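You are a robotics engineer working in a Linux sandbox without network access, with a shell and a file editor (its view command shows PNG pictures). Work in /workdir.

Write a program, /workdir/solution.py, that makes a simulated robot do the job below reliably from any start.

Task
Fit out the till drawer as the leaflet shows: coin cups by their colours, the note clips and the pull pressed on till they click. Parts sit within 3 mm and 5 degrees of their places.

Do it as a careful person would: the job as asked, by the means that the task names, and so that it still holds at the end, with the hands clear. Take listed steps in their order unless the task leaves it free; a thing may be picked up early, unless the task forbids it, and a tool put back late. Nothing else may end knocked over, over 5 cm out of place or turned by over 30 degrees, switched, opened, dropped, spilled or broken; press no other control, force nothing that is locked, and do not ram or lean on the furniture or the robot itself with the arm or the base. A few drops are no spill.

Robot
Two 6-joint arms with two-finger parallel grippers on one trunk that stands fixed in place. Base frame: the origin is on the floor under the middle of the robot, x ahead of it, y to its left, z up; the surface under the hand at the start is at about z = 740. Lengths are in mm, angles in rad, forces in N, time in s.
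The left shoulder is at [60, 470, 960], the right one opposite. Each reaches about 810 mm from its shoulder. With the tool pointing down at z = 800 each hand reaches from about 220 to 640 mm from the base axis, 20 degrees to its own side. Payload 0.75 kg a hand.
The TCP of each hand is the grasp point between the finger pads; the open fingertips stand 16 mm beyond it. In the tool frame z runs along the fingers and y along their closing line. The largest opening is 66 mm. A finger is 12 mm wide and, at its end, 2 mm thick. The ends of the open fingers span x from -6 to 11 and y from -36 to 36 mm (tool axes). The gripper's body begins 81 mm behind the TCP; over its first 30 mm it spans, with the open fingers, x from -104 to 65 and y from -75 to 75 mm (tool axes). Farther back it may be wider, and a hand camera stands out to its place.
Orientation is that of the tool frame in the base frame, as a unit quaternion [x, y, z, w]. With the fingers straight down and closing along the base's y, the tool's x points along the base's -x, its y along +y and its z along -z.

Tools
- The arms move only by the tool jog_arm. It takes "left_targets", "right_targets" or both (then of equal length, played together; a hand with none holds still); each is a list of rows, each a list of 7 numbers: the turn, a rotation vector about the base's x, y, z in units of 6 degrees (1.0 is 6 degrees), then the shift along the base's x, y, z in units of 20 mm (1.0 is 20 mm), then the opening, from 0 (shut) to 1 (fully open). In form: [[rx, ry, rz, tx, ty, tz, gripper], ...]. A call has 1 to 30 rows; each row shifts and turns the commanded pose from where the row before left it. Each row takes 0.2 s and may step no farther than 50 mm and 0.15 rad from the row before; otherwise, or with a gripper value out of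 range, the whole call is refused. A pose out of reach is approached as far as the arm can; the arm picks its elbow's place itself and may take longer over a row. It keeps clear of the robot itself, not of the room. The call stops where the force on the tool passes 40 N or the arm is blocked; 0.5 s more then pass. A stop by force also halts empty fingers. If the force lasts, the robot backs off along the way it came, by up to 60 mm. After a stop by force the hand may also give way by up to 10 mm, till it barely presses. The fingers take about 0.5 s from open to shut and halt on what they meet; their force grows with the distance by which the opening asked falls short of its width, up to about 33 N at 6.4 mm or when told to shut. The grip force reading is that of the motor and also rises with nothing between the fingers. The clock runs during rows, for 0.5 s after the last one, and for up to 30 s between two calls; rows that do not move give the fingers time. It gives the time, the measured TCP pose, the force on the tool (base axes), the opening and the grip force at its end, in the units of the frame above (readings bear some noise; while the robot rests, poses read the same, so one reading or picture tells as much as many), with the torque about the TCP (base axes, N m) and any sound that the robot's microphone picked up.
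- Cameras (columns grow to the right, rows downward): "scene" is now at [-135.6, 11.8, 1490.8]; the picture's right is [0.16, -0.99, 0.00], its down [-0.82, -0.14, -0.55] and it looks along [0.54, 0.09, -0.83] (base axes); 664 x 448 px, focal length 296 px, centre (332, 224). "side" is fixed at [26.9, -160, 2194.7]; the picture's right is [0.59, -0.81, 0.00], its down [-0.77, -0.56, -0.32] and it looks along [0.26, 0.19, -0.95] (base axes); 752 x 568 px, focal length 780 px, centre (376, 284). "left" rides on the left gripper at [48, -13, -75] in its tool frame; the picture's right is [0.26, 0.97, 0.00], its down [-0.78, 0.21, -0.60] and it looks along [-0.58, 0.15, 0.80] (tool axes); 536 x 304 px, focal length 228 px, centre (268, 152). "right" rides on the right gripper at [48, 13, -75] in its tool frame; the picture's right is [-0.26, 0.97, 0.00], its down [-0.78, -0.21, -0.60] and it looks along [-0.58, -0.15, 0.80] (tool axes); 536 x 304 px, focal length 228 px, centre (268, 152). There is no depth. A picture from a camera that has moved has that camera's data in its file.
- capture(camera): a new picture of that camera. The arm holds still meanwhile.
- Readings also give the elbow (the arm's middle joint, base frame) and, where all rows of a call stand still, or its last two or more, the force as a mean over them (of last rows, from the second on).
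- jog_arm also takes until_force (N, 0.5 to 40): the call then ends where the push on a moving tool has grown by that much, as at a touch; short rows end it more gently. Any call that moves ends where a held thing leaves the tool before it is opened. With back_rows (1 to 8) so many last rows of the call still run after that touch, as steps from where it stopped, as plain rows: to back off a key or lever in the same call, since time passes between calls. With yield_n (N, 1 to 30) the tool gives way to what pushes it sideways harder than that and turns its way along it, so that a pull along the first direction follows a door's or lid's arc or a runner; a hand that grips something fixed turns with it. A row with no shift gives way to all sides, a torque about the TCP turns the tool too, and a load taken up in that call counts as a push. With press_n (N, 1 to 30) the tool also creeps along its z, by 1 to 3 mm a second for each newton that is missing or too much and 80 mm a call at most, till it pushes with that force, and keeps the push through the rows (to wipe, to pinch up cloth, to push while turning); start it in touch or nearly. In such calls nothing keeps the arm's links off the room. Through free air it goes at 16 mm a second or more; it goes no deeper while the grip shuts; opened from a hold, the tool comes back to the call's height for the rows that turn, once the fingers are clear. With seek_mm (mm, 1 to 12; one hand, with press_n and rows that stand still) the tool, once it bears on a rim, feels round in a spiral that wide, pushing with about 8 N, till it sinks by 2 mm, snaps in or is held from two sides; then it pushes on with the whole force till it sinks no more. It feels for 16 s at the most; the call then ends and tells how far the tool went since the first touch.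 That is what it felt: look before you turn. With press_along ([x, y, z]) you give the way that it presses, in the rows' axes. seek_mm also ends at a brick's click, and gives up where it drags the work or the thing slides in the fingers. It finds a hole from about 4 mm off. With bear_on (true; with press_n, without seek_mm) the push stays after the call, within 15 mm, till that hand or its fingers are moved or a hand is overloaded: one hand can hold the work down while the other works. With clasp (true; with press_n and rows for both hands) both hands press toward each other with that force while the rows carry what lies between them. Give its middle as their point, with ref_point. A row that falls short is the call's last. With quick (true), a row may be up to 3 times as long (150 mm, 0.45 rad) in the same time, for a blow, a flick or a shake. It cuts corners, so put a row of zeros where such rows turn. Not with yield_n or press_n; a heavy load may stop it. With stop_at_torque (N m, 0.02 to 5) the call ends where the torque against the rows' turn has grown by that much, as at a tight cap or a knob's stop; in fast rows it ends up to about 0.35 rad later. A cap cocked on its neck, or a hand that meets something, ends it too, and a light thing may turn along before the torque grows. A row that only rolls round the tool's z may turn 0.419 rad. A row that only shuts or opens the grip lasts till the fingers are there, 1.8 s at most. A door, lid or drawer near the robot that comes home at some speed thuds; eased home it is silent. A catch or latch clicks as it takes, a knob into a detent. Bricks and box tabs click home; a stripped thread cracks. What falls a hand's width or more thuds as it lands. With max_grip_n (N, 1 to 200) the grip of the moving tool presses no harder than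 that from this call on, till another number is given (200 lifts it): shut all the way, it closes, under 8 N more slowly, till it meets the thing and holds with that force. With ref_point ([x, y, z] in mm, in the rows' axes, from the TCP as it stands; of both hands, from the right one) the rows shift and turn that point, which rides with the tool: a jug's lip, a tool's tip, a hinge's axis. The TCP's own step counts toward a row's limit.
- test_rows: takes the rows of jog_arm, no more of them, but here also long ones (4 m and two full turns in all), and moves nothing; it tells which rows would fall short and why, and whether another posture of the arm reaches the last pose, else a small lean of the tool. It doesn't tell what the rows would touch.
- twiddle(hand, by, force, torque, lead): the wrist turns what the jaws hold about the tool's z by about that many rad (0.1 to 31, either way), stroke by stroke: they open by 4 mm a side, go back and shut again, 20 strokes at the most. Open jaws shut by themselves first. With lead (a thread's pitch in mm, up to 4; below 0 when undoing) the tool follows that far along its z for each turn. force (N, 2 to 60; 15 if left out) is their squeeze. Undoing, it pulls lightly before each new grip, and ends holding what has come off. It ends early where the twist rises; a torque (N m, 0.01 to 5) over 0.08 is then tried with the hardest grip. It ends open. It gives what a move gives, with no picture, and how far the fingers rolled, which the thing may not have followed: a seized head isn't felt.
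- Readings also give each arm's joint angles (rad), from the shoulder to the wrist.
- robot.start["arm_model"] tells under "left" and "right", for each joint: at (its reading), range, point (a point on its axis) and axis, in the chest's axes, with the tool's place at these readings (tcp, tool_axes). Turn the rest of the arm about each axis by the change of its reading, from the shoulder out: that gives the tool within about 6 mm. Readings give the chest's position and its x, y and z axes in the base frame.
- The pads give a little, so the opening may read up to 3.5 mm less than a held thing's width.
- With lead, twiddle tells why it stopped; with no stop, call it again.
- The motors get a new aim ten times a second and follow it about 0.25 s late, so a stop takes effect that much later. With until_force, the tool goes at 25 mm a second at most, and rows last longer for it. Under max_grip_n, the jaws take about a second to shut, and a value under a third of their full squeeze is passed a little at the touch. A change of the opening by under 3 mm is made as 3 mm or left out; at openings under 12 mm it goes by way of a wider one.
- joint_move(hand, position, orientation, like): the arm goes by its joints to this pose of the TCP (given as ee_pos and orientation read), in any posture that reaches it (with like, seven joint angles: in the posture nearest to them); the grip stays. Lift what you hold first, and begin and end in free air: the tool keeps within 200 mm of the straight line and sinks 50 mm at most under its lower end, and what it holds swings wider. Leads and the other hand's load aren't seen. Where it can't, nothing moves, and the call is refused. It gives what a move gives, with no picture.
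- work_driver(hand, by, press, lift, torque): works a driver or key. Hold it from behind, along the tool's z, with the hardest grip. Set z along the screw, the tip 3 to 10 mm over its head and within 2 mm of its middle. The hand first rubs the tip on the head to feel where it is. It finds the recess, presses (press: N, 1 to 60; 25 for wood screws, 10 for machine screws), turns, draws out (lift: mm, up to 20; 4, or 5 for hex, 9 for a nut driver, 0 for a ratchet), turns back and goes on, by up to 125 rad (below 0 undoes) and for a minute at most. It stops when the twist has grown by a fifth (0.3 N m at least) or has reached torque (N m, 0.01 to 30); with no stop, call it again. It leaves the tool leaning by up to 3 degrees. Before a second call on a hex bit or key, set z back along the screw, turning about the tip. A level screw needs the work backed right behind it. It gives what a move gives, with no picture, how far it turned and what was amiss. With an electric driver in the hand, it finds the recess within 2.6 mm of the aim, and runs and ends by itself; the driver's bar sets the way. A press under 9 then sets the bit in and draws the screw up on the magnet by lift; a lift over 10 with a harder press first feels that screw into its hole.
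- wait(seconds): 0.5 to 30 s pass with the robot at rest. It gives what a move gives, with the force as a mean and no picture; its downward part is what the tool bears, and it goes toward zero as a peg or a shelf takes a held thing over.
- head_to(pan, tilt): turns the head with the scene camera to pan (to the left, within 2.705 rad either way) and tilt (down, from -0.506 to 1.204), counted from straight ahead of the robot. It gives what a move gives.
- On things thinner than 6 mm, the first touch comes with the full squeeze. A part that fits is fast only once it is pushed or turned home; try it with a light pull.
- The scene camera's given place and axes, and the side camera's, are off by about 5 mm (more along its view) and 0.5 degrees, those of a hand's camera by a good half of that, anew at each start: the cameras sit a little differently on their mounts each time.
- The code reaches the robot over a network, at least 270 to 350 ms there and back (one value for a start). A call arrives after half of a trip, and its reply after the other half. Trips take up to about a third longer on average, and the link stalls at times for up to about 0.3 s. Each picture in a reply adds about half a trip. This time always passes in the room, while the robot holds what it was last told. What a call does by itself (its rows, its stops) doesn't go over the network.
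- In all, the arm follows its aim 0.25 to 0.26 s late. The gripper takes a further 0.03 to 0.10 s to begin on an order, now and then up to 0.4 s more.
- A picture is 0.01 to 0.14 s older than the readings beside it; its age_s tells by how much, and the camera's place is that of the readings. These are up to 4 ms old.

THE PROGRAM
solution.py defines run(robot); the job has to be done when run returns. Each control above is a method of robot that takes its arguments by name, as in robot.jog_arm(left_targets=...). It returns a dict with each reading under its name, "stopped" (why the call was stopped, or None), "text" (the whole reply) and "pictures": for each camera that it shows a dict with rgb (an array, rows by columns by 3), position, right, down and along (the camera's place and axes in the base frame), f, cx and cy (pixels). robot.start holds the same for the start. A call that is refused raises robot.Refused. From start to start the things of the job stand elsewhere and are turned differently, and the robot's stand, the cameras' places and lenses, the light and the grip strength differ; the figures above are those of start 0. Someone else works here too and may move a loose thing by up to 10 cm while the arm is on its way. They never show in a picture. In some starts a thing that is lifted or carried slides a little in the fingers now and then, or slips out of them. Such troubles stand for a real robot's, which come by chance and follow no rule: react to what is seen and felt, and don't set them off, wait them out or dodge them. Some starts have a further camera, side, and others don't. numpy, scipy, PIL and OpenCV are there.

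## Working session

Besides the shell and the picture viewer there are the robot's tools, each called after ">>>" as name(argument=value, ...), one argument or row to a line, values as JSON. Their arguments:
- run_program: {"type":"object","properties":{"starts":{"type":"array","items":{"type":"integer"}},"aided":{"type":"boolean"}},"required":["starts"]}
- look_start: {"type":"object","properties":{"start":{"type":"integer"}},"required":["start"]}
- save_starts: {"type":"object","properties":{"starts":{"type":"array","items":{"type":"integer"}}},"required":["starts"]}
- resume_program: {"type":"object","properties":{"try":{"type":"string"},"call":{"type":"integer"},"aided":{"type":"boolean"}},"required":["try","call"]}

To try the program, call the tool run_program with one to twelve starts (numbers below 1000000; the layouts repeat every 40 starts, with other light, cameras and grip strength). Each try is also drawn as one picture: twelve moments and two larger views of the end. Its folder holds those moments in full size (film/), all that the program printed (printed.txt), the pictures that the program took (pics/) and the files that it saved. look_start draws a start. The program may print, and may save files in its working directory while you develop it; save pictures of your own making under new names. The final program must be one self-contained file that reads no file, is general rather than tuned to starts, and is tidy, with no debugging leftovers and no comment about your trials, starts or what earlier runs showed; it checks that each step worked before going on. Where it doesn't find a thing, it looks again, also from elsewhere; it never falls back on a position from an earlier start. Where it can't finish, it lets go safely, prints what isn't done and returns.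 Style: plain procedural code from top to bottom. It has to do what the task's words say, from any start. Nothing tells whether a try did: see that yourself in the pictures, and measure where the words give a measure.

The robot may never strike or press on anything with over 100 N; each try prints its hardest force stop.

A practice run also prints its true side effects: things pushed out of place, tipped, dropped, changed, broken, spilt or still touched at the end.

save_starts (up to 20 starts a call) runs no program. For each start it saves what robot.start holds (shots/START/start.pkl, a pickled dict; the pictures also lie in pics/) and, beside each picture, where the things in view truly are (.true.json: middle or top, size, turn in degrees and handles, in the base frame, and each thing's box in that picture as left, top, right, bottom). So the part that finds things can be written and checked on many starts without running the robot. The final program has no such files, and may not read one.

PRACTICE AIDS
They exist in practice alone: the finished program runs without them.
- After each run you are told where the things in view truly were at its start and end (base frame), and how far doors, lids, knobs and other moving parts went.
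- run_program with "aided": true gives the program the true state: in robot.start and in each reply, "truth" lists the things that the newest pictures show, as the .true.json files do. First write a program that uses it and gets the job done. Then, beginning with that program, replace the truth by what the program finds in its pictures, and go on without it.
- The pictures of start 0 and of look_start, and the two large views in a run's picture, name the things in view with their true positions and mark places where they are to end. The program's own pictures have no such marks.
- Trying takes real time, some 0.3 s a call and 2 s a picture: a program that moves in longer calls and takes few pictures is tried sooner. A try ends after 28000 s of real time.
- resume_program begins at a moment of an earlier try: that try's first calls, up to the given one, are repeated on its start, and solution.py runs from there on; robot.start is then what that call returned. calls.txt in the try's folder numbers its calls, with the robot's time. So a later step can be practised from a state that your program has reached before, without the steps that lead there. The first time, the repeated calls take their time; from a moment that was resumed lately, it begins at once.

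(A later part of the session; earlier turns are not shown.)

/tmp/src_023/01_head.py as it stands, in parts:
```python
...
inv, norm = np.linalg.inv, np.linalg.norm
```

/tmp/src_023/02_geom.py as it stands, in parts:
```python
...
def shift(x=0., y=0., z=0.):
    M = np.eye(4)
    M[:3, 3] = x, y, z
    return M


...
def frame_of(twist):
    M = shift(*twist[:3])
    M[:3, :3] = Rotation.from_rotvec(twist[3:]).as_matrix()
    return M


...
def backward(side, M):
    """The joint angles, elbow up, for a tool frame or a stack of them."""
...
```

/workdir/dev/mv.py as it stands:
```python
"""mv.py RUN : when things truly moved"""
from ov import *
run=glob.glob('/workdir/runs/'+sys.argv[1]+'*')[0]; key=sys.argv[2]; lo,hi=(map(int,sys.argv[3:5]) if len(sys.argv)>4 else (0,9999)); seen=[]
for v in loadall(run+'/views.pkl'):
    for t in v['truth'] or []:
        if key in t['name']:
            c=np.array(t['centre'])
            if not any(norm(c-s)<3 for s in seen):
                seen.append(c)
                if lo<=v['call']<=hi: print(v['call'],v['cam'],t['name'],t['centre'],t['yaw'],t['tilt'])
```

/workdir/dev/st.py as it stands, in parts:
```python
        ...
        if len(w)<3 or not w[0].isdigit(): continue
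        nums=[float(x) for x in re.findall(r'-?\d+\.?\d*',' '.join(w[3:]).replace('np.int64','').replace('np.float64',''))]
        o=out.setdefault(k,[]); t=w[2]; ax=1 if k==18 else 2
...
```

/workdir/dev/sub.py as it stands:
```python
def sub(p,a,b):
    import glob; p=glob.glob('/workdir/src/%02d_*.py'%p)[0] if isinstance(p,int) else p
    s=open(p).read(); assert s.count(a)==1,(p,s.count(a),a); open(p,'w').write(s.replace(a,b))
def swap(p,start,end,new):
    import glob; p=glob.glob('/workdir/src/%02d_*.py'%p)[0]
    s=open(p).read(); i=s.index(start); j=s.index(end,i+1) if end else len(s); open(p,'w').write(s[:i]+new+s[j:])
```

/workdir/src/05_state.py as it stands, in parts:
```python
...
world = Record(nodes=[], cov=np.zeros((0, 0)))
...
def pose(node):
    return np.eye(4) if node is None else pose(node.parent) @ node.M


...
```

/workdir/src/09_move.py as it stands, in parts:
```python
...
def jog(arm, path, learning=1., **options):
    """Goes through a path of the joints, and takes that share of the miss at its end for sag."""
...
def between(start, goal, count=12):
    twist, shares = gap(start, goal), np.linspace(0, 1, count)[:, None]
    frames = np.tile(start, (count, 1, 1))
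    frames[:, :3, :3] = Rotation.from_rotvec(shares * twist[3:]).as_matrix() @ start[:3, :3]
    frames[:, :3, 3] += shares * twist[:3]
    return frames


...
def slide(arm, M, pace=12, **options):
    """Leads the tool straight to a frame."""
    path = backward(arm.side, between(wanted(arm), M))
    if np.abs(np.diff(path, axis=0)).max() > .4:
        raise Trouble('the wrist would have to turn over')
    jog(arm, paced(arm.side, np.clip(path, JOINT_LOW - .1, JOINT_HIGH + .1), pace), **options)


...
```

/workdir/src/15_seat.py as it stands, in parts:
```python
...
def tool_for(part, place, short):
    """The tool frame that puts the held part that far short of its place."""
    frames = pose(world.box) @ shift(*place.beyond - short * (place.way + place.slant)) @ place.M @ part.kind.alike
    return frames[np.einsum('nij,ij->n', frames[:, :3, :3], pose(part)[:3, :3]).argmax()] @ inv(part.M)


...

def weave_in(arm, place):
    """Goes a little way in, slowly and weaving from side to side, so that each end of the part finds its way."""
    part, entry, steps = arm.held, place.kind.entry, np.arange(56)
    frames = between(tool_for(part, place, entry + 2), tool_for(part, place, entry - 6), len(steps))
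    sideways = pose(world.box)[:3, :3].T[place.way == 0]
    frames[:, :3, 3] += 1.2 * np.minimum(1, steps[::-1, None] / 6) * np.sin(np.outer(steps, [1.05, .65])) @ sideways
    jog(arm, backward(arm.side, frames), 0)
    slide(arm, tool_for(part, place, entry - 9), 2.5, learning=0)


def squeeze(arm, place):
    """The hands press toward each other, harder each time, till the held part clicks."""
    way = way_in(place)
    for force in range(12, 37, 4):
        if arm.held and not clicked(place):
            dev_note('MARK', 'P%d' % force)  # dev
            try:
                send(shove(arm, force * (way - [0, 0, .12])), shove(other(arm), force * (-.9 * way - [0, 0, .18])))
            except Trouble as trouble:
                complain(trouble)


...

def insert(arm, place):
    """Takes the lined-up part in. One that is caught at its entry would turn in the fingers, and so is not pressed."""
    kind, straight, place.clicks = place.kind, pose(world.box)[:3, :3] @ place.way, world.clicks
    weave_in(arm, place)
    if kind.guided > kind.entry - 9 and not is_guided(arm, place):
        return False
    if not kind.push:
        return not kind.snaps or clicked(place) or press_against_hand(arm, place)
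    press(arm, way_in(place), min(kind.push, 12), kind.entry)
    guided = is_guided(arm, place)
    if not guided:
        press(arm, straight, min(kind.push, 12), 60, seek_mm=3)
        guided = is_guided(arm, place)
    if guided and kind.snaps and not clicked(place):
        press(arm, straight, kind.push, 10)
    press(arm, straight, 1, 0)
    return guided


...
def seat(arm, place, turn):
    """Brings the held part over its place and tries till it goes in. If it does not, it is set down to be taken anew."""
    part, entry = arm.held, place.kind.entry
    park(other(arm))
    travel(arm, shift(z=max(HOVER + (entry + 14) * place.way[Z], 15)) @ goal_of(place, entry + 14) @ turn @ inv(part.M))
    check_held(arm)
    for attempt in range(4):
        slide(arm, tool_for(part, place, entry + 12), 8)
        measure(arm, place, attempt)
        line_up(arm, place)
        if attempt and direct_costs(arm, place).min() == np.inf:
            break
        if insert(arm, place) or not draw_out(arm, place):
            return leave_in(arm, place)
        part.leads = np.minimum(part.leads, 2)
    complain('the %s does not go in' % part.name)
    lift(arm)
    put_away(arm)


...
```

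>>> run_program(
  starts=[85,98,88,89,91,92,93,103],
  aided=true,
)

```text
start 85: the program ran to its end; ended at 380 s after 190 calls; force stops 0; side effects: none; picture: runs/039_start85/film.png
truly, at the start (base frame, mm): till drawer box middle [568.0, -48.0, 767.0], turned -87.0 degrees; long divider middle [518.0, -294.0, 757.0], turned 2.0 degrees; long divider middle [519.0, -332.0, 757.0], turned 2.0 degrees; short divider middle [521.0, -370.0, 757.0], turned 2.0 degrees; short divider middle [522.0, -408.0, 757.0], turned 2.0 degrees; short divider middle [524.0, -446.0, 757.0], turned 2.0 degrees; oak front middle [516.0, -251.0, 767.0], turned -178.0 degrees; coin cup middle [438.0, 345.0, 760.0], turned -108.0 degrees; coin cup middle [338.0, 367.0, 760.0], turned -64.0 degrees; coin cup middle [514.0, 148.0, 760.0], turned -85.0 degrees; coin cup middle [344.0, 235.0, 760.0], turned -120.0 degrees; coin cup middle [413.0, 423.0, 760.0], turned -54.0 degrees; coin cup middle [356.0, 297.0, 760.0], turned -96.0 degrees; coin cup middle [387.0, 140.0, 760.0], turned -69.0 degrees; coin cup middle [424.0, 230.0, 760.0], turned -106.0 degrees; brass pull middle [391.0, 29.0, 748.0], turned -94.0 degrees
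truly, at the end (base frame, mm): till drawer box middle [472.0, -30.0, 767.0], turned -76.0 degrees; long divider middle [518.0, -294.0, 757.0], turned 2.0 degrees; long divider middle [519.0, -332.0, 757.0], turned 2.0 degrees; short divider middle [521.0, -370.0, 757.0], turned 2.0 degrees; short divider middle [522.0, -408.0, 757.0], turned 2.0 degrees; short divider middle [524.0, -446.0, 757.0], turned 2.0 degrees; oak front middle [370.0, -56.0, 771.0], turned -76.0 degrees; coin cup middle [438.0, 345.0, 760.0], turned -108.0 degrees; coin cup middle [338.0, 367.0, 760.0], turned -64.0 degrees; coin cup middle [506.0, 410.0, 760.0], turned 1.0 degrees; coin cup middle [344.0, 235.0, 760.0], turned -120.0 degrees; coin cup middle [413.0, 423.0, 760.0], turned -54.0 degrees; coin cup middle [356.0, 297.0, 760.0], turned -96.0 degrees; coin cup middle [387.0, 140.0, 760.0], turned -69.0 degrees; coin cup middle [424.0, 230.0, 760.0], turned -106.0 degrees; brass pull middle [357.0, -59.0, 771.0], turned 104.0 degrees
SURVEY t=100 b 6 d 4 d 4 d? 3 d? 3 d? 3 f? 4 c 5 c 4 c 5 c 4 c? 5 c 4 c 4 c 5 p 4 unknown: []
5:255 18:370

start 98: the program ran to its end; ended at 787 s after 405 calls; force stops 0; side effects: none; picture: runs/039_start98/film.png
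truly, at the start (base frame, mm): till drawer box middle [457.0, -137.0, 767.0], turned 169.0 degrees; long divider middle [375.0, -381.0, 757.0], turned -6.0 degrees; long divider middle [386.0, -420.0, 757.0], turned -5.0 degrees; short divider middle [368.0, -456.0, 757.0], turned -6.0 degrees; short divider middle [364.0, -494.0, 757.0], turned -6.0 degrees; short divider middle [361.0, -532.0, 757.0], turned -6.0 degrees; oak front middle [421.0, -290.0, 763.0], turned 174.0 degrees; coin cup middle [416.0, 218.0, 760.0], turned -104.0 degrees; coin cup middle [320.0, 341.0, 760.0], turned -127.0 degrees; coin cup middle [395.0, 58.0, 760.0], turned 6.0 degrees; coin cup middle [276.0, 152.0, 760.0], turned -82.0 degrees; coin cup middle [480.0, 359.0, 760.0], turned 171.0 degrees; coin cup middle [293.0, 244.0, 760.0], turned -155.0 degrees; coin cup middle [320.0, 55.0, 760.0], turned 94.0 degrees; coin cup middle [371.0, 157.0, 760.0], turned -99.0 degrees; brass pull middle [245.0, -63.0, 748.0], turned -92.0 degrees
truly, at the end (base frame, mm): till drawer box middle [422.0, -56.0, 767.0], turned 177.0 degrees; long divider middle [375.0, -381.0, 757.0], turned -6.0 degrees; long divider middle [386.0, -420.0, 757.0], turned -5.0 degrees; short divider middle [368.0, -456.0, 757.0], turned -6.0 degrees; short divider middle [364.0, -494.0, 757.0], turned -6.0 degrees; short divider middle [361.0, -532.0, 757.0], turned -6.0 degrees; oak front middle [437.0, -252.0, 763.0], turned 177.0 degrees; coin cup middle [416.0, 218.0, 760.0], turned -104.0 degrees; coin cup middle [320.0, 341.0, 760.0], turned -127.0 degrees; coin cup middle [414.0, 134.0, 764.0], turned 5.0 degrees; coin cup middle [276.0, 152.0, 760.0], turned -82.0 degrees; coin cup middle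 [480.0, 359.0, 760.0], turned 171.0 degrees; coin cup middle [293.0, 244.0, 760.0], turned -155.0 degrees; coin cup middle [454.0, 283.0, 760.0], turned -172.0 degrees; coin cup middle [371.0, 157.0, 760.0], turned -99.0 degrees; brass pull middle [562.0, 323.0, 748.0], turned -177.0 degrees
SURVEY t=124 b 1 d 2 d 40 d? 2 d 2 d 2 f? 1 c 2 c? 1 c 2 c 2 c 2 c 1 c 1 c 2 p 0 unknown: []
5!!:615 18!!:781

start 88: the program ran to its end; ended at 479 s after 242 calls; force stops 0; side effects: none; picture: runs/039_start88/film.png
truly, at the start (base frame, mm): till drawer box middle [443.0, -56.0, 767.0], turned -101.0 degrees; long divider middle [377.0, -301.0, 757.0], turned -4.0 degrees; long divider middle [374.0, -338.0, 757.0], turned -4.0 degrees; short divider middle [371.0, -376.0, 757.0], turned -4.0 degrees; short divider middle [368.0, -414.0, 757.0], turned -4.0 degrees; short divider middle [365.0, -452.0, 757.0], turned -4.0 degrees; oak front middle [380.0, -258.0, 767.0], turned 176.0 degrees; coin cup middle [342.0, 347.0, 760.0], turned -122.0 degrees; coin cup middle [266.0, 425.0, 760.0], turned -11.0 degrees; coin cup middle [358.0, 167.0, 760.0], turned -27.0 degrees; coin cup middle [282.0, 243.0, 760.0], turned -73.0 degrees; coin cup middle [338.0, 469.0, 760.0], turned 0.0 degrees; coin cup middle [262.0, 332.0, 760.0], turned -132.0 degrees; coin cup middle [250.0, 166.0, 760.0], turned -179.0 degrees; coin cup middle [398.0, 234.0, 760.0], turned -71.0 degrees; brass pull middle [270.0, -88.0, 748.0], turned -85.0 degrees
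truly, at the end (base frame, mm): till drawer box middle [380.0, -36.0, 767.0], turned -81.0 degrees; long divider middle [377.0, -301.0, 757.0], turned -4.0 degrees; long divider middle [374.0, -338.0, 757.0], turned -4.0 degrees; short divider middle [371.0, -376.0, 757.0], turned -4.0 degrees; short divider middle [368.0, -414.0, 757.0], turned -4.0 degrees; short divider middle [365.0, -452.0, 757.0], turned -4.0 degrees; oak front middle [276.0, -53.0, 771.0], turned -81.0 degrees; coin cup middle [342.0, 347.0, 760.0], turned -122.0 degrees; coin cup middle [266.0, 425.0, 760.0], turned -11.0 degrees; coin cup middle [358.0, 167.0, 760.0], turned -27.0 degrees; coin cup middle [282.0, 243.0, 760.0], turned -73.0 degrees; coin cup middle [338.0, 469.0, 760.0], turned 0.0 degrees; coin cup middle [262.0, 332.0, 760.0], turned -132.0 degrees; coin cup middle [250.0, 166.0, 760.0], turned -179.0 degrees; coin cup middle [398.0, 234.0, 760.0], turned -71.0 degrees; brass pull middle [263.0, -55.0, 771.0], turned -81.0 degrees
SURVEY t=201 b 4 d 5 d 5 d 6 d? 6 d 6 f 6 c 3 c 2 c 4 c 3 c 2 c 3 c 4 c 3 p 5 unknown: ['leaflet']
5:377 18:469

start 89: the program ran to its end; ended at 435 s after 217 calls; force stops 0; side effects: none; picture: runs/039_start89/film.png
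truly, at the start (base frame, mm): till drawer box middle [499.0, -26.0, 767.0], turned -87.0 degrees; long divider middle [454.0, -291.0, 757.0], turned 3.0 degrees; long divider middle [456.0, -329.0, 757.0], turned 3.0 degrees; short divider middle [458.0, -367.0, 757.0], turned 3.0 degrees; short divider middle [460.0, -405.0, 757.0], turned 3.0 degrees; short divider middle [462.0, -443.0, 757.0], turned 3.0 degrees; oak front middle [452.0, -248.0, 767.0], turned -177.0 degrees; coin cup middle [474.0, 201.0, 760.0], turned -109.0 degrees; coin cup middle [302.0, 374.0, 760.0], turned 113.0 degrees; coin cup middle [375.0, 168.0, 760.0], turned 5.0 degrees; coin cup middle [393.0, 301.0, 760.0], turned 92.0 degrees; coin cup middle [414.0, 486.0, 760.0], turned 179.0 degrees; coin cup middle [298.0, 269.0, 760.0], turned -92.0 degrees; coin cup middle [292.0, 160.0, 760.0], turned -4.0 degrees; coin cup middle [376.0, 247.0, 760.0], turned -87.0 degrees; brass pull middle [299.0, 72.0, 748.0], turned -71.0 degrees
truly, at the end (base frame, mm): till drawer box middle [361.0, -32.0, 767.0], turned -83.0 degrees; long divider middle [454.0, -291.0, 757.0], turned 3.0 degrees; long divider middle [456.0, -329.0, 757.0], turned 3.0 degrees; short divider middle [458.0, -367.0, 757.0], turned 3.0 degrees; short divider middle [460.0, -405.0, 757.0], turned 3.0 degrees; short divider middle [462.0, -443.0, 757.0], turned 3.0 degrees; oak front middle [257.0, -45.0, 771.0], turned -83.0 degrees; coin cup middle [474.0, 201.0, 760.0], turned -109.0 degrees; coin cup middle [302.0, 374.0, 760.0], turned 113.0 degrees; coin cup middle [375.0, 168.0, 760.0], turned 5.0 degrees; coin cup middle [393.0, 301.0, 760.0], turned 92.0 degrees; coin cup middle [414.0, 486.0,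 760.0], turned 179.0 degrees; coin cup middle [298.0, 269.0, 760.0], turned -92.0 degrees; coin cup middle [292.0, 160.0, 760.0], turned -4.0 degrees; coin cup middle [376.0, 247.0, 760.0], turned -87.0 degrees; brass pull middle [244.0, -46.0, 771.0], turned -83.0 degrees
SURVEY t=107 b 5 d 3 d 3 d? 3 d? 3 d? 4 f? 4 c 6 c 5 c 5 c 5 c 6 c 5 c 5 c 2 p 5 unknown: []
5:282 18:422

start 91: the program ran to its end; ended at 392 s after 194 calls; force stops 0; side effects: none; picture: runs/039_start91/film.png
truly, at the start (base frame, mm): till drawer box middle [550.0, 67.0, 767.0], turned -80.0 degrees; long divider middle [499.0, -188.0, 757.0], turned 6.0 degrees; long divider middle [503.0, -226.0, 757.0], turned 6.0 degrees; short divider middle [508.0, -264.0, 757.0], turned 6.0 degrees; short divider middle [512.0, -302.0, 757.0], turned 6.0 degrees; short divider middle [516.0, -339.0, 757.0], turned 6.0 degrees; oak front middle [494.0, -146.0, 767.0], turned -174.0 degrees; coin cup middle [371.0, 400.0, 760.0], turned -163.0 degrees; coin cup middle [318.0, 584.0, 760.0], turned -76.0 degrees; coin cup middle [370.0, 275.0, 760.0], turned -100.0 degrees; coin cup middle [287.0, 356.0, 760.0], turned -86.0 degrees; coin cup middle [427.0, 531.0, 760.0], turned -12.0 degrees; coin cup middle [301.0, 489.0, 760.0], turned -149.0 degrees; coin cup middle [298.0, 243.0, 760.0], turned -20.0 degrees; coin cup middle [364.0, 331.0, 760.0], turned -86.0 degrees; brass pull middle [340.0, 144.0, 748.0], turned -69.0 degrees
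truly, at the end (base frame, mm): till drawer box middle [404.0, 49.0, 767.0], turned -84.0 degrees; long divider middle [499.0, -188.0, 757.0], turned 6.0 degrees; long divider middle [503.0, -226.0, 757.0], turned 6.0 degrees; short divider middle [508.0, -264.0, 757.0], turned 6.0 degrees; short divider middle [512.0, -302.0, 757.0], turned 6.0 degrees; short divider middle [516.0, -339.0, 757.0], turned 6.0 degrees; oak front middle [300.0, 38.0, 771.0], turned -84.0 degrees; coin cup middle [371.0, 400.0, 760.0], turned -163.0 degrees; coin cup middle [318.0, 584.0, 760.0], turned -76.0 degrees; coin cup middle [370.0, 275.0, 760.0], turned -100.0 degrees; coin cup middle [287.0, 356.0, 760.0], turned -86.0 degrees; coin cup middle [427.0, 531.0, 760.0], turned -12.0 degrees; coin cup middle [301.0, 489.0, 760.0], turned -149.0 degrees; coin cup middle [298.0, 243.0, 760.0], turned -20.0 degrees; coin cup middle [364.0, 331.0, 760.0], turned -86.0 degrees; brass pull middle [287.0, 36.0, 771.0], turned -84.0 degrees
SURVEY t=95 b 2 d? 2 d 2 d? 3 d? 1 d? 2 f? 2 c 1 c? 2 c? 1 c 1 c 1 c 1 c 1 c 1 p 1 unknown: []
5:239 18:382

start 92: the program ran to its end; ended at 337 s after 177 calls; force stops 0; side effects: none; picture: runs/039_start92/film.png
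truly, at the start (base frame, mm): till drawer box middle [492.0, -15.0, 767.0], turned -70.0 degrees; long divider middle [397.0, -262.0, 757.0], turned -3.0 degrees; long divider middle [395.0, -300.0, 757.0], turned -3.0 degrees; short divider middle [393.0, -338.0, 757.0], turned -3.0 degrees; short divider middle [374.0, -375.0, 757.0], turned -3.0 degrees; short divider middle [388.0, -414.0, 757.0], turned -3.0 degrees; oak front middle [400.0, -219.0, 767.0], turned 177.0 degrees; coin cup middle [346.0, 313.0, 760.0], turned 114.0 degrees; coin cup middle [305.0, 420.0, 760.0], turned -76.0 degrees; coin cup middle [381.0, 233.0, 760.0], turned -95.0 degrees; coin cup middle [303.0, 225.0, 760.0], turned -180.0 degrees; coin cup middle [453.0, 528.0, 760.0], turned 143.0 degrees; coin cup middle [267.0, 337.0, 760.0], turned -121.0 degrees; coin cup middle [272.0, 103.0, 760.0], turned 157.0 degrees; coin cup middle [416.0, 327.0, 760.0], turned -6.0 degrees; brass pull middle [259.0, -28.0, 748.0], turned -73.0 degrees
truly, at the end (base frame, mm): till drawer box middle [412.0, 44.0, 767.0], turned -71.0 degrees; long divider middle [397.0, -262.0, 757.0], turned -3.0 degrees; long divider middle [395.0, -300.0, 757.0], turned -3.0 degrees; short divider middle [393.0, -338.0, 757.0], turned -3.0 degrees; short divider middle [374.0, -375.0, 757.0], turned -3.0 degrees; short divider middle [388.0, -414.0, 757.0], turned -3.0 degrees; oak front middle [313.0, 9.0, 771.0], turned -71.0 degrees; coin cup middle [346.0, 313.0, 760.0], turned 114.0 degrees; coin cup middle [305.0, 420.0, 760.0], turned -76.0 degrees; coin cup middle [381.0, 233.0, 760.0], turned -95.0 degrees; coin cup middle [303.0, 225.0, 760.0], turned -180.0 degrees; coin cup middle [453.0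, 528.0, 760.0], turned 143.0 degrees; coin cup middle [267.0, 337.0, 760.0], turned -121.0 degrees; coin cup middle [382.0, 416.0, 760.0], turned -173.0 degrees; coin cup middle [416.0, 327.0, 760.0], turned -6.0 degrees; brass pull middle [301.0, 5.0, 771.0], turned -71.0 degrees
SURVEY t=100 b 2 d? 3 d 2 d? 1 d? 2 d? 2 f? 2 c 2 c? 2 c? 2 c 2 c 3 c 2 c 2 c 3 p 2 unknown: []
5:254 18:328

start 93: the program ran to its end; ended at 424 s after 206 calls; force stops 0; side effects: none; picture: runs/039_start93/film.png
truly, at the start (base frame, mm): till drawer box middle [464.0, -10.0, 767.0], turned 10.0 degrees; long divider middle [374.0, -245.0, 757.0], turned -6.0 degrees; long divider middle [370.0, -282.0, 757.0], turned -6.0 degrees; short divider middle [366.0, -320.0, 757.0], turned -6.0 degrees; short divider middle [362.0, -358.0, 757.0], turned -6.0 degrees; short divider middle [358.0, -396.0, 757.0], turned -6.0 degrees; oak front middle [379.0, -202.0, 767.0], turned 174.0 degrees; coin cup middle [487.0, 398.0, 760.0], turned 13.0 degrees; coin cup middle [284.0, 481.0, 760.0], turned -30.0 degrees; coin cup middle [412.0, 195.0, 760.0], turned -103.0 degrees; coin cup middle [288.0, 311.0, 760.0], turned 165.0 degrees; coin cup middle [503.0, 467.0, 760.0], turned 116.0 degrees; coin cup middle [408.0, 387.0, 760.0], turned -38.0 degrees; coin cup middle [341.0, 223.0, 760.0], turned -121.0 degrees; coin cup middle [367.0, 298.0, 760.0], turned -90.0 degrees; brass pull middle [251.0, 57.0, 748.0], turned -112.0 degrees
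truly, at the end (base frame, mm): till drawer box middle [431.0, 52.0, 767.0], turned -11.0 degrees; long divider middle [374.0, -245.0, 757.0], turned -6.0 degrees; long divider middle [370.0, -282.0, 757.0], turned -6.0 degrees; short divider middle [366.0, -320.0, 757.0], turned -6.0 degrees; short divider middle [362.0, -358.0, 757.0], turned -6.0 degrees; short divider middle [358.0, -396.0, 757.0], turned -6.0 degrees; oak front middle [412.0, -52.0, 771.0], turned -11.0 degrees; coin cup middle [487.0, 398.0, 760.0], turned 13.0 degrees; coin cup middle [284.0, 481.0, 760.0], turned -30.0 degrees; coin cup middle [412.0, 195.0, 760.0], turned -103.0 degrees; coin cup middle [288.0, 311.0, 760.0], turned 165.0 degrees; coin cup middle [503.0, 467.0, 760.0], turned 116.0 degrees; coin cup middle [408.0, 387.0, 760.0], turned -38.0 degrees; coin cup middle [341.0, 223.0, 760.0], turned -121.0 degrees; coin cup middle [367.0, 298.0, 760.0], turned -90.0 degrees; brass pull middle [409.0, -65.0, 771.0], turned 169.0 degrees
SURVEY t=92 b 7 d 4 d 3 d? 2 d? 3 d? 3 f? 4 c 10 c 11 c? 9 c 8 c 10 c 9 c 8 c 8 p 6 unknown: []
5:242 18:416

start 103: the program ran to its end; ended at 375 s after 192 calls; force stops 0; side effects: none; picture: runs/039_start103/film.png
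truly, at the start (base frame, mm): till drawer box middle [495.0, -129.0, 767.0], turned 169.0 degrees; long divider middle [427.0, -380.0, 757.0], turned -4.0 degrees; long divider middle [424.0, -418.0, 757.0], turned -4.0 degrees; short divider middle [422.0, -455.0, 757.0], turned -4.0 degrees; short divider middle [419.0, -493.0, 757.0], turned -4.0 degrees; short divider middle [417.0, -531.0, 757.0], turned -4.0 degrees; oak front middle [430.0, -337.0, 767.0], turned 176.0 degrees; coin cup middle [434.0, 250.0, 760.0], turned -84.0 degrees; coin cup middle [357.0, 323.0, 760.0], turned 165.0 degrees; coin cup middle [431.0, 61.0, 760.0], turned -55.0 degrees; coin cup middle [320.0, 172.0, 760.0], turned -89.0 degrees; coin cup middle [456.0, 361.0, 760.0], turned -163.0 degrees; coin cup middle [352.0, 244.0, 760.0], turned -71.0 degrees; coin cup middle [311.0, 93.0, 760.0], turned 23.0 degrees; coin cup middle [425.0, 188.0, 760.0], turned -101.0 degrees; brass pull middle [291.0, -18.0, 748.0], turned -92.0 degrees
truly, at the end (base frame, mm): till drawer box middle [426.0, -69.0, 767.0], turned 179.0 degrees; long divider middle [427.0, -380.0, 757.0], turned -4.0 degrees; long divider middle [424.0, -418.0, 757.0], turned -4.0 degrees; short divider middle [422.0, -455.0, 757.0], turned -4.0 degrees; short divider middle [419.0, -493.0, 757.0], turned -4.0 degrees; short divider middle [417.0, -531.0, 757.0], turned -4.0 degrees; oak front middle [427.0, 36.0, 771.0], turned 179.0 degrees; coin cup middle [434.0, 250.0, 760.0], turned -84.0 degrees; coin cup middle [357.0, 323.0, 760.0], turned 165.0 degrees; coin cup middle [521.0, 290.0, 760.0], turned -96.0 degrees; coin cup middle [320.0, 172.0, 760.0], turned -89.0 degrees; coin cup middle [456.0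, 361.0, 760.0], turned -163.0 degrees; coin cup middle [352.0, 244.0, 760.0], turned -71.0 degrees; coin cup middle [311.0, 93.0, 760.0], turned 23.0 degrees; coin cup middle [425.0, 188.0, 760.0], turned -101.0 degrees; brass pull middle [427.0, 49.0, 771.0], turned 179.0 degrees
SURVEY t=96 b 4 d 3 d 3 d? 2 d? 2 d? 2 f? 3 c 5 c 4 c 3 c 4 c 4 c? 3 c 3 c 4 p 3 unknown: []
5:287 18:366
```

```bash
cd /workdir/dev; python3 st.py 039 | cut -c1-420
```

```text
103 -2 @45 L49 L16.4 L10 SLID0
103 5 @103 R12 a4 32/35 -1/-0 R(0/0)
103 18 @148 L10 a1 -3/-2 P12 P16 P20 *snap -0/0 R(0/1)
103 -1 @189
85 -2 @44 L49 L10 SLID1
85 5 @88 R12 a2 35/37 -2/0 R(0/1)
85 18 @129 L10 R10 a3 -2/-2 P12 P16 *snap 0/1 R(-0/1)
85 -1 @187
88 -2 @100 R10 SLID2
88 5 @130 R12 a3 33/41 56/61 a2 35/38 -0/1 R(1/1)
88 18 @191 R10 a3 -2/-1 P12 P16 P20 *snap -0/1 R(-0/0)
88 -1 @239
89 -2 @49 L10 SLID2 SLID1
89 5 @97 R12 a4 37/37 -0/1 R(1/1)
89 18 @140 L10 a2 -8/-7 -22/-21 a2 -3/-2 P12 P16 P20 P24 *snap [203]!stopped in row 5 (left hand):! 0/2 R(0/1)
89 -1 @212
91 -2 @43 L10 SLID1
91 5 @73 R12 a5 36/37 -1/1 R(1/1)
91 18 @118 L10 a3 -8/-7 -21/-20 a2 -3/-3 P12 P16 *snap -2/-1 R(-0/1)
91 -1 @191
92 -2 @46 L49 L16.4 SLID2
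92 5 @90 R12 a3 36/37 0/0 R(1/2)
92 18 @131 R10 a2 -2/-2 P12 P16 *snap -0/0 R(-0/1)
92 -1 @174
93 -2 @43 [47]!the pull is not where it! L10 [59]!a part slipped out of the! SLID1
93 5 @81 R12 a2 36/36 -1/-0 R(0/2)
93 18 @118 L10 R10 L15.6=16.2 R10 a3 -3/-1 P12 P16 P20 *snap -0/1 R(0/1)
93 -1 @203
98 -2 @55 [64]!the red cup is not where! L49 SLID2
98 5 @100 R12 a3 21/43 51/76 a5 22/45 52/74 a4 32/43 49/63 a5 28/43 50/68 [206]!the front does not go in! R12 [223]!a part slipped out of the! R12 a3 21/43 48/72 64/88 a3 35/43 51/61 a3 21/46 51/77 a4
98 18 @323 L10 a2 1/1 P12 P16 P20 P24 P28 P32 P36 -2/-1 -20/-19 a3 [394]!the pull does not go in! [402]!no way to take a pull!
98 -1 @403
```

```bash
cd /workdir/dev && awk '$1>=55 && $1<=165' ../runs/039_start98/trace.txt | grep -v "finds\|way round\|fit" | sed 's/np.int64//g; s/np.float64//g' | cut -c1-130; python3 mv.py 039_start98 cup 20 400
```

```text
55 124 STEP -2 note clip cpu 14 real 97
55 124 box cost 62.18 52.79 [403.01 -54.98] 4.69 ['red cup', 'grey cup', 'pull']
55 124 pick cost 0.05 ['red cup', 'left'] [(217), 13]
60 135 pick cost 0.05 ['red cup', 'left'] [(217), 13]
64 139 TROUBLE the red cup is not where it was
70 151   detect red cup 0.75 [420. 107. 760.] True
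70 151 box cost 62.14 51.73 [431.41 -62.18] 6.75 ['grey cup']
70 151 pick cost 0.01 ['grey cup', 'left'] [(217), 13]
77 164 closed left grey cup 49 48.1
90 192 box grip left 11 10.7
95 201 box grip right 10 9.9
100 210 slid [ 1.66  1.07 -0.    0.02 -0.    0.37]
100 210 box cost 37.66 37.66 [429.75 -63.24] 0.0 []
100 210 STEP 5 front cpu 21 real 166
100 210 pick cost -1.45 ['front', 'right'] [(168), 13]
108 229 closed right front 12.0 11.3
109 231 direct [1.67]
109 231 change 12.73 9.18
113 237 doubt 2.88
115 243 doubt 0.76
117 245 doubt 0.6
120 248 aim [-0.15  1.38 47.63] [-0.11  2.65 47.85]
123 252 aim [-0.28 -2.41 51.18] [-0.04 -1.6  52.66]
125 256 aim [ 0.61 -0.04 48.34] [ 0.7   0.05 48.9 ]
125 256     truth before till drawer box [ 0.9 -0.4 -0. ] 176.0 0
125 256     truth before oak front [ 0.9 -1.6 -0.4] 176.0 90
128 271 pressed 37.16 [-0.4, -1.8, 0.5]
130 271 height [-2.29  0.83 20.7 ] [ 2.06  1.65 42.82]
130 271     truth pressed till drawer box [ 0.7 -0.3 -0. ] 176.0 0
130 271     truth pressed oak front [ 0.4 -1.8 -1.3] 176.0 90
131 274 pressed 74.76 [0.6, 2.8, -4.1]
133 274 height [-1.16  1.37 50.55] [ 3.97  4.86 75.5 ]
133 274     truth pressed till drawer box [ 0.7 -0.3 -0. ] 176.0 0
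133 274     truth pressed oak front [ 0.8 -1.6 -1. ] 175.0 90
136 278 doubt 0.64
138 282 doubt 0.55
141 285 aim [-0.56 -2.17 53.28] [-0.51 -1.27 53.5 ]
144 289 aim [-0.09  1.17 47.85] [ 0.03  2.71 48.3 ]
146 293 aim [-0.14  0.62 49.28] [-0.01  1.62 49.87]
148 296 aim [-0.63  0.7  47.19] [-0.49  1.43 47.98]
150 300 aim [-0.19  0.21 49.24] [-0.14  0.57 49.59]
150 300     truth before till drawer box [ 0.9 -0.7 -0. ] 176.0 0
150 300     truth before oak front [ 0.7 -1.4 -0.6] 176.0 90
153 315 pressed 37.81 [-0.1, -0.9, 1.2]
155 315 height [-0.2  -0.78 22.44] [ 4.22  1.33 44.69]
155 315     truth pressed till drawer box [ 1.1 -0.9 -0. ] 176.0 0
155 315     truth pressed oak front [ 0.7 -1.3 -1.5] 176.0 90
156 318 pressed 74.09 [0.5, 0.7, -4.8]
158 318 height [ 2.04  0.44 52.3 ] [ 6.33  3.83 73.94]
158 318     truth pressed till drawer box [ 1.  -0.8 -0. ] 176.0 0
158 318     truth pressed oak front [ 1.4 -1.9 -0.9] 175.0 90
161 321 doubt 0.67
163 326 doubt 0.53
59 left coin cup [419.0, 107.0, 760.0] 4.0 0
80 left coin cup [455.0, 281.0, 836.0] -173.0 1
87 left coin cup [454.0, 283.0, 760.0] -172.0 0
343 left coin cup [419.0, 102.0, 765.0] 4.0 13
349 left coin cup [416.0, 124.0, 770.0] -2.0 66
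352 left coin cup [416.0, 114.0, 764.0] -1.0 90
377 left coin cup [415.0, 129.0, 764.0] 5.0 90
388 left coin cup [414.0, 133.0, 764.0] 5.0 90
```

```bash
cd /workdir/dev && awk '$1>=110 && $1<=130' ../runs/039_start98/trace.txt | grep "fit" | cut -c1-90;  python3 ov.py 039_start98 2 .8 124 125 129 130
```

```text
111 235     fit r front  n28 s0.49 w0.49 u1 d1.0 
111 235     fit r front again n28 s0.48 w0.47 u1 d0.7 
111 235     fit r front again n28 s0.48 w0.47 u1 d1.2 
113 237     fit r front  n28 s0.48 w0.48 u0 d0.3 
113 237     fit r front again n28 s0.46 w0.45 u0 d0.5 
113 237     fit r front again n28 s0.51 w0.51 u0 d0.4 
115 243     fit l box  n282 s0.69 w0.56 u1 d1.1 
115 243     fit l front  n126 s0.71 w0.59 u2 d1.1 
117 245     fit l box  n294 s0.68 w0.57 u0 d0.5 
117 245     fit l front  n107 s0.59 w0.44 u2 d0.5 
117 245     fit l front again n107 s0.62 w0.51 u3 d0.9 
117 245     fit l front again n107 s0.62 w0.52 u2 d0.5 
119 248     fit r front  n27 s0.48 w0.47 u0 d0.1 
119 248     fit r front again n27 s0.49 w0.47 u0 d0.2 
119 248     fit r front again n26 s0.49 w0.47 u0 d0.7 
120 248     fit l box  n319 s0.69 w0.56 u0 d0.1 
120 248     fit l front  n111 s0.70 w0.66 u1 d0.5 
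122 252     fit r front  n27 s0.46 w0.46 u0 d0.0 
122 252     fit r front again n27 s0.47 w0.46 u0 d0.1 
122 252     fit r front again n27 s0.50 w0.50 u0 d0.3 
123 252     fit l box  n318 s0.70 w0.57 u0 d0.1 
123 252     fit l front  n106 s0.65 w0.59 u1 d0.3 
129 271     fit r front  n27 s0.45 w0.44 u1 d1.3 
129 271     fit r front again n27 s0.48 w0.47 u1 d1.7 
129 271     fit r front again n26 s0.51 w0.50 u1 d3.2 
130 271     fit l box  n322 s0.69 w0.54 u0 d0.3 
130 271     fit l front  n110 s0.74 w0.71 u7 d3.3 Traceback (most recent call last):
  File "/workdir/dev/ov.py", line 20, in <module>
    raw=a.endswith('r'); a=a.rstrip('r').split(':'); v=loadview(run,int(a[0])); pic=picture(v)
                                                       ~~~~~~~~^^^^^^^^^^^^^^^
  File "/workdir/dev/ov.py", line 15, in loadview
    v=[v for v in loadall(f'/workdir/runs/{run}/views.pkl') if v['call']==call][-1]; v['rgb']=cv2.imread(f'/workdir/runs/{run}/v/{call}.png')[...,::-1]; return v
      ~~~~~~~~~~~~~~~~~~~~~~~~~~~~~~~~~~~~~~~~~~~~~~~~~~~~~~~~~~~~~~~~~~~~~~~~~^^^^
IndexError: list index out of range
```

View /workdir/v/m.png

```text
The path /workdir/v/m.png does not exist. Please provide a valid path.
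```

```bash
cd /workdir/dev && python3 ov.py 039_start98 2 .8 115 117 129 130
```

```text
(no output)
```

View /workdir/v/m.png

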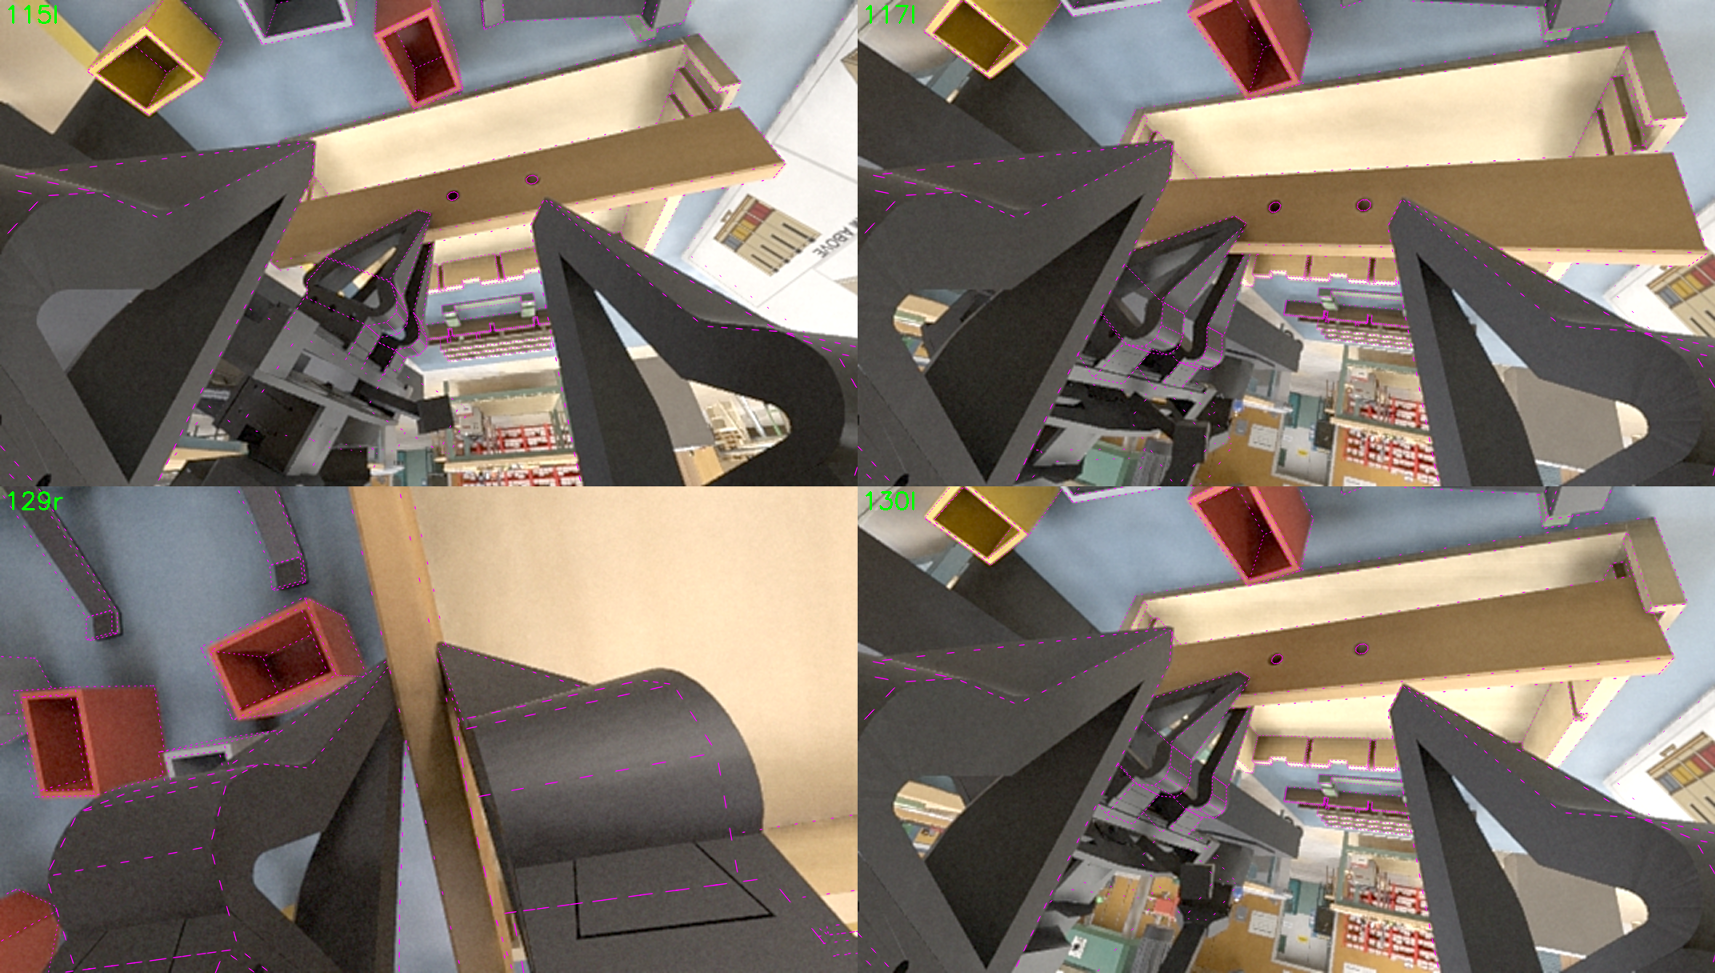

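```bash
cd /workdir/dev && python3 - <<'EOF'
from sub import *
swap(15,"def weave_in(","def squeeze(",'''def weave_in(arm, place, attempt):
    """Goes a little way in, slowly and weaving, so that each end of the part finds its way. Each attempt weaves wider."""
    part, entry, steps, goal = arm.held, place.kind.entry, np.arange(56), pose(world.box) @ shift(*place.M[:3, 3])
    waves = np.minimum(1, steps[::-1, None] / 6) * np.sin(np.outer(steps, [1.05, .65, .4]))
    ways = np.vstack([np.eye(3, 6)[place.way == 0] * (1.2 + .4 * attempt), np.r_[0, 0, 0, place.way] * .8 * attempt / part.shape.radius])
    frames = between(tool_for(part, place, entry + 2), tool_for(part, place, entry - 6), len(steps))
    jog(arm, backward(arm.side, goal @ [frame_of(twist) for twist in waves @ ways] @ inv(goal) @ frames), 0)
    slide(arm, tool_for(part, place, entry - 9), 2.5, learning=0)


''')
sub(15,"def insert(arm, place):","def insert(arm, place, attempt):")
sub(15,"    weave_in(arm, place)\n","    weave_in(arm, place, attempt)\n")
sub(15,"if insert(arm, place) or","if insert(arm, place, attempt) or")
EOF
grep "leaflet" ../runs/039_start88/trace.txt | head -12 | cut -c1-200; grep -n "def leaflet_shape" -A6 ../src/04_shapes.py; python3 ov.py 039_start88 1 .8 4; grep -h "detect leaflet" ../runs/03[459]*/trace.txt | awk '{print $1,$5,$NF}' | tr '\n' ';'
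```

```text
4 8   finds scene {'box': [0.48, 0.32, 0.25, 0.24], 'leaflet': [0.35, 0.31, 0.29, 0.27], 'rail': [0.2, 0.19, 0.17, 0.16], 'rack': [0.25, 0.24, 0.15, 0.09]}
36 79   finds scene {'leaflet': [0.31, 0.3, 0.3, 0.29], 'rail': [0.61, 0.31, 0.27, 0.09]}
38 84   finds right {'leaflet': [0.4, 0.4, 0.33, 0.3]}
38 84   finds right {'leaflet': [0.31, 0.28, 0.25, 0.24], 'grey cup': [0.27, 0.26, 0.25, 0.24], 'note clip': [0.5, 0.49, 0.48, 0.48]}
41 91   finds left {'leaflet': [0.1, 0.08, 0.07, 0.06]}
41 91   finds left {'leaflet': [0.12, 0.08, 0.06, 0.06], 'grey cup': [0.64, 0.63, 0.63, 0.62], 'note clip': [0.8, 0.8, 0.8, 0.7]}
43 94   finds left {'leaflet': [0.11, 0.09, 0.08, 0.08]}
43 94   finds left {'leaflet': [0.15, 0.12, 0.07, 0.07], 'grey cup': [0.15, 0.15, 0.14, 0.14], 'note clip': [0.77, 0.75, 0.69, 0.69]}
46 102   finds right {'leaflet': []}
46 102   finds right {'leaflet': [], 'grey cup': [0.45, 0.32, 0.3, 0.29]}
49 110   finds left {'leaflet': [0.22, 0.15, 0.13, 0.11]}
49 110   finds left {'leaflet': [0.22, 0.17, 0.14, 0.12], 'grey cup': [0.2, 0.19, 0.17, 0.17]}
71:def leaflet_shape():
72-    return solid([prism([(0, 0), (2, 0), (180, 245), (178, 245)], X, -213, 213)], 'white', 5)
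73-
74-
75-def taper(*sections):
76-    return np.array([(x, y, z) for z, x0, x1, y0, y1 in sections for x in (x0, x1) for y in (y0, y1)], float)
77-
4 0.63 True;4 0.63 True;4 0.5 True;4 0.67 True;4 0.38 True;4 0.61 True;4 0.63 True;4 0.43 True;4 0.38 True;4 0.69 True;4 0.5 True;4 0.67 True;4 0.49 True;4 0.52 True;4 0.5 True;4 0.54 True;4 0.6 True;4 0.64 True;4 0.47 True;4 0.36 True;39 0.37 True;4 0.68 True;4 0.63 True;4 0.6 True;4 0.6 True;
```

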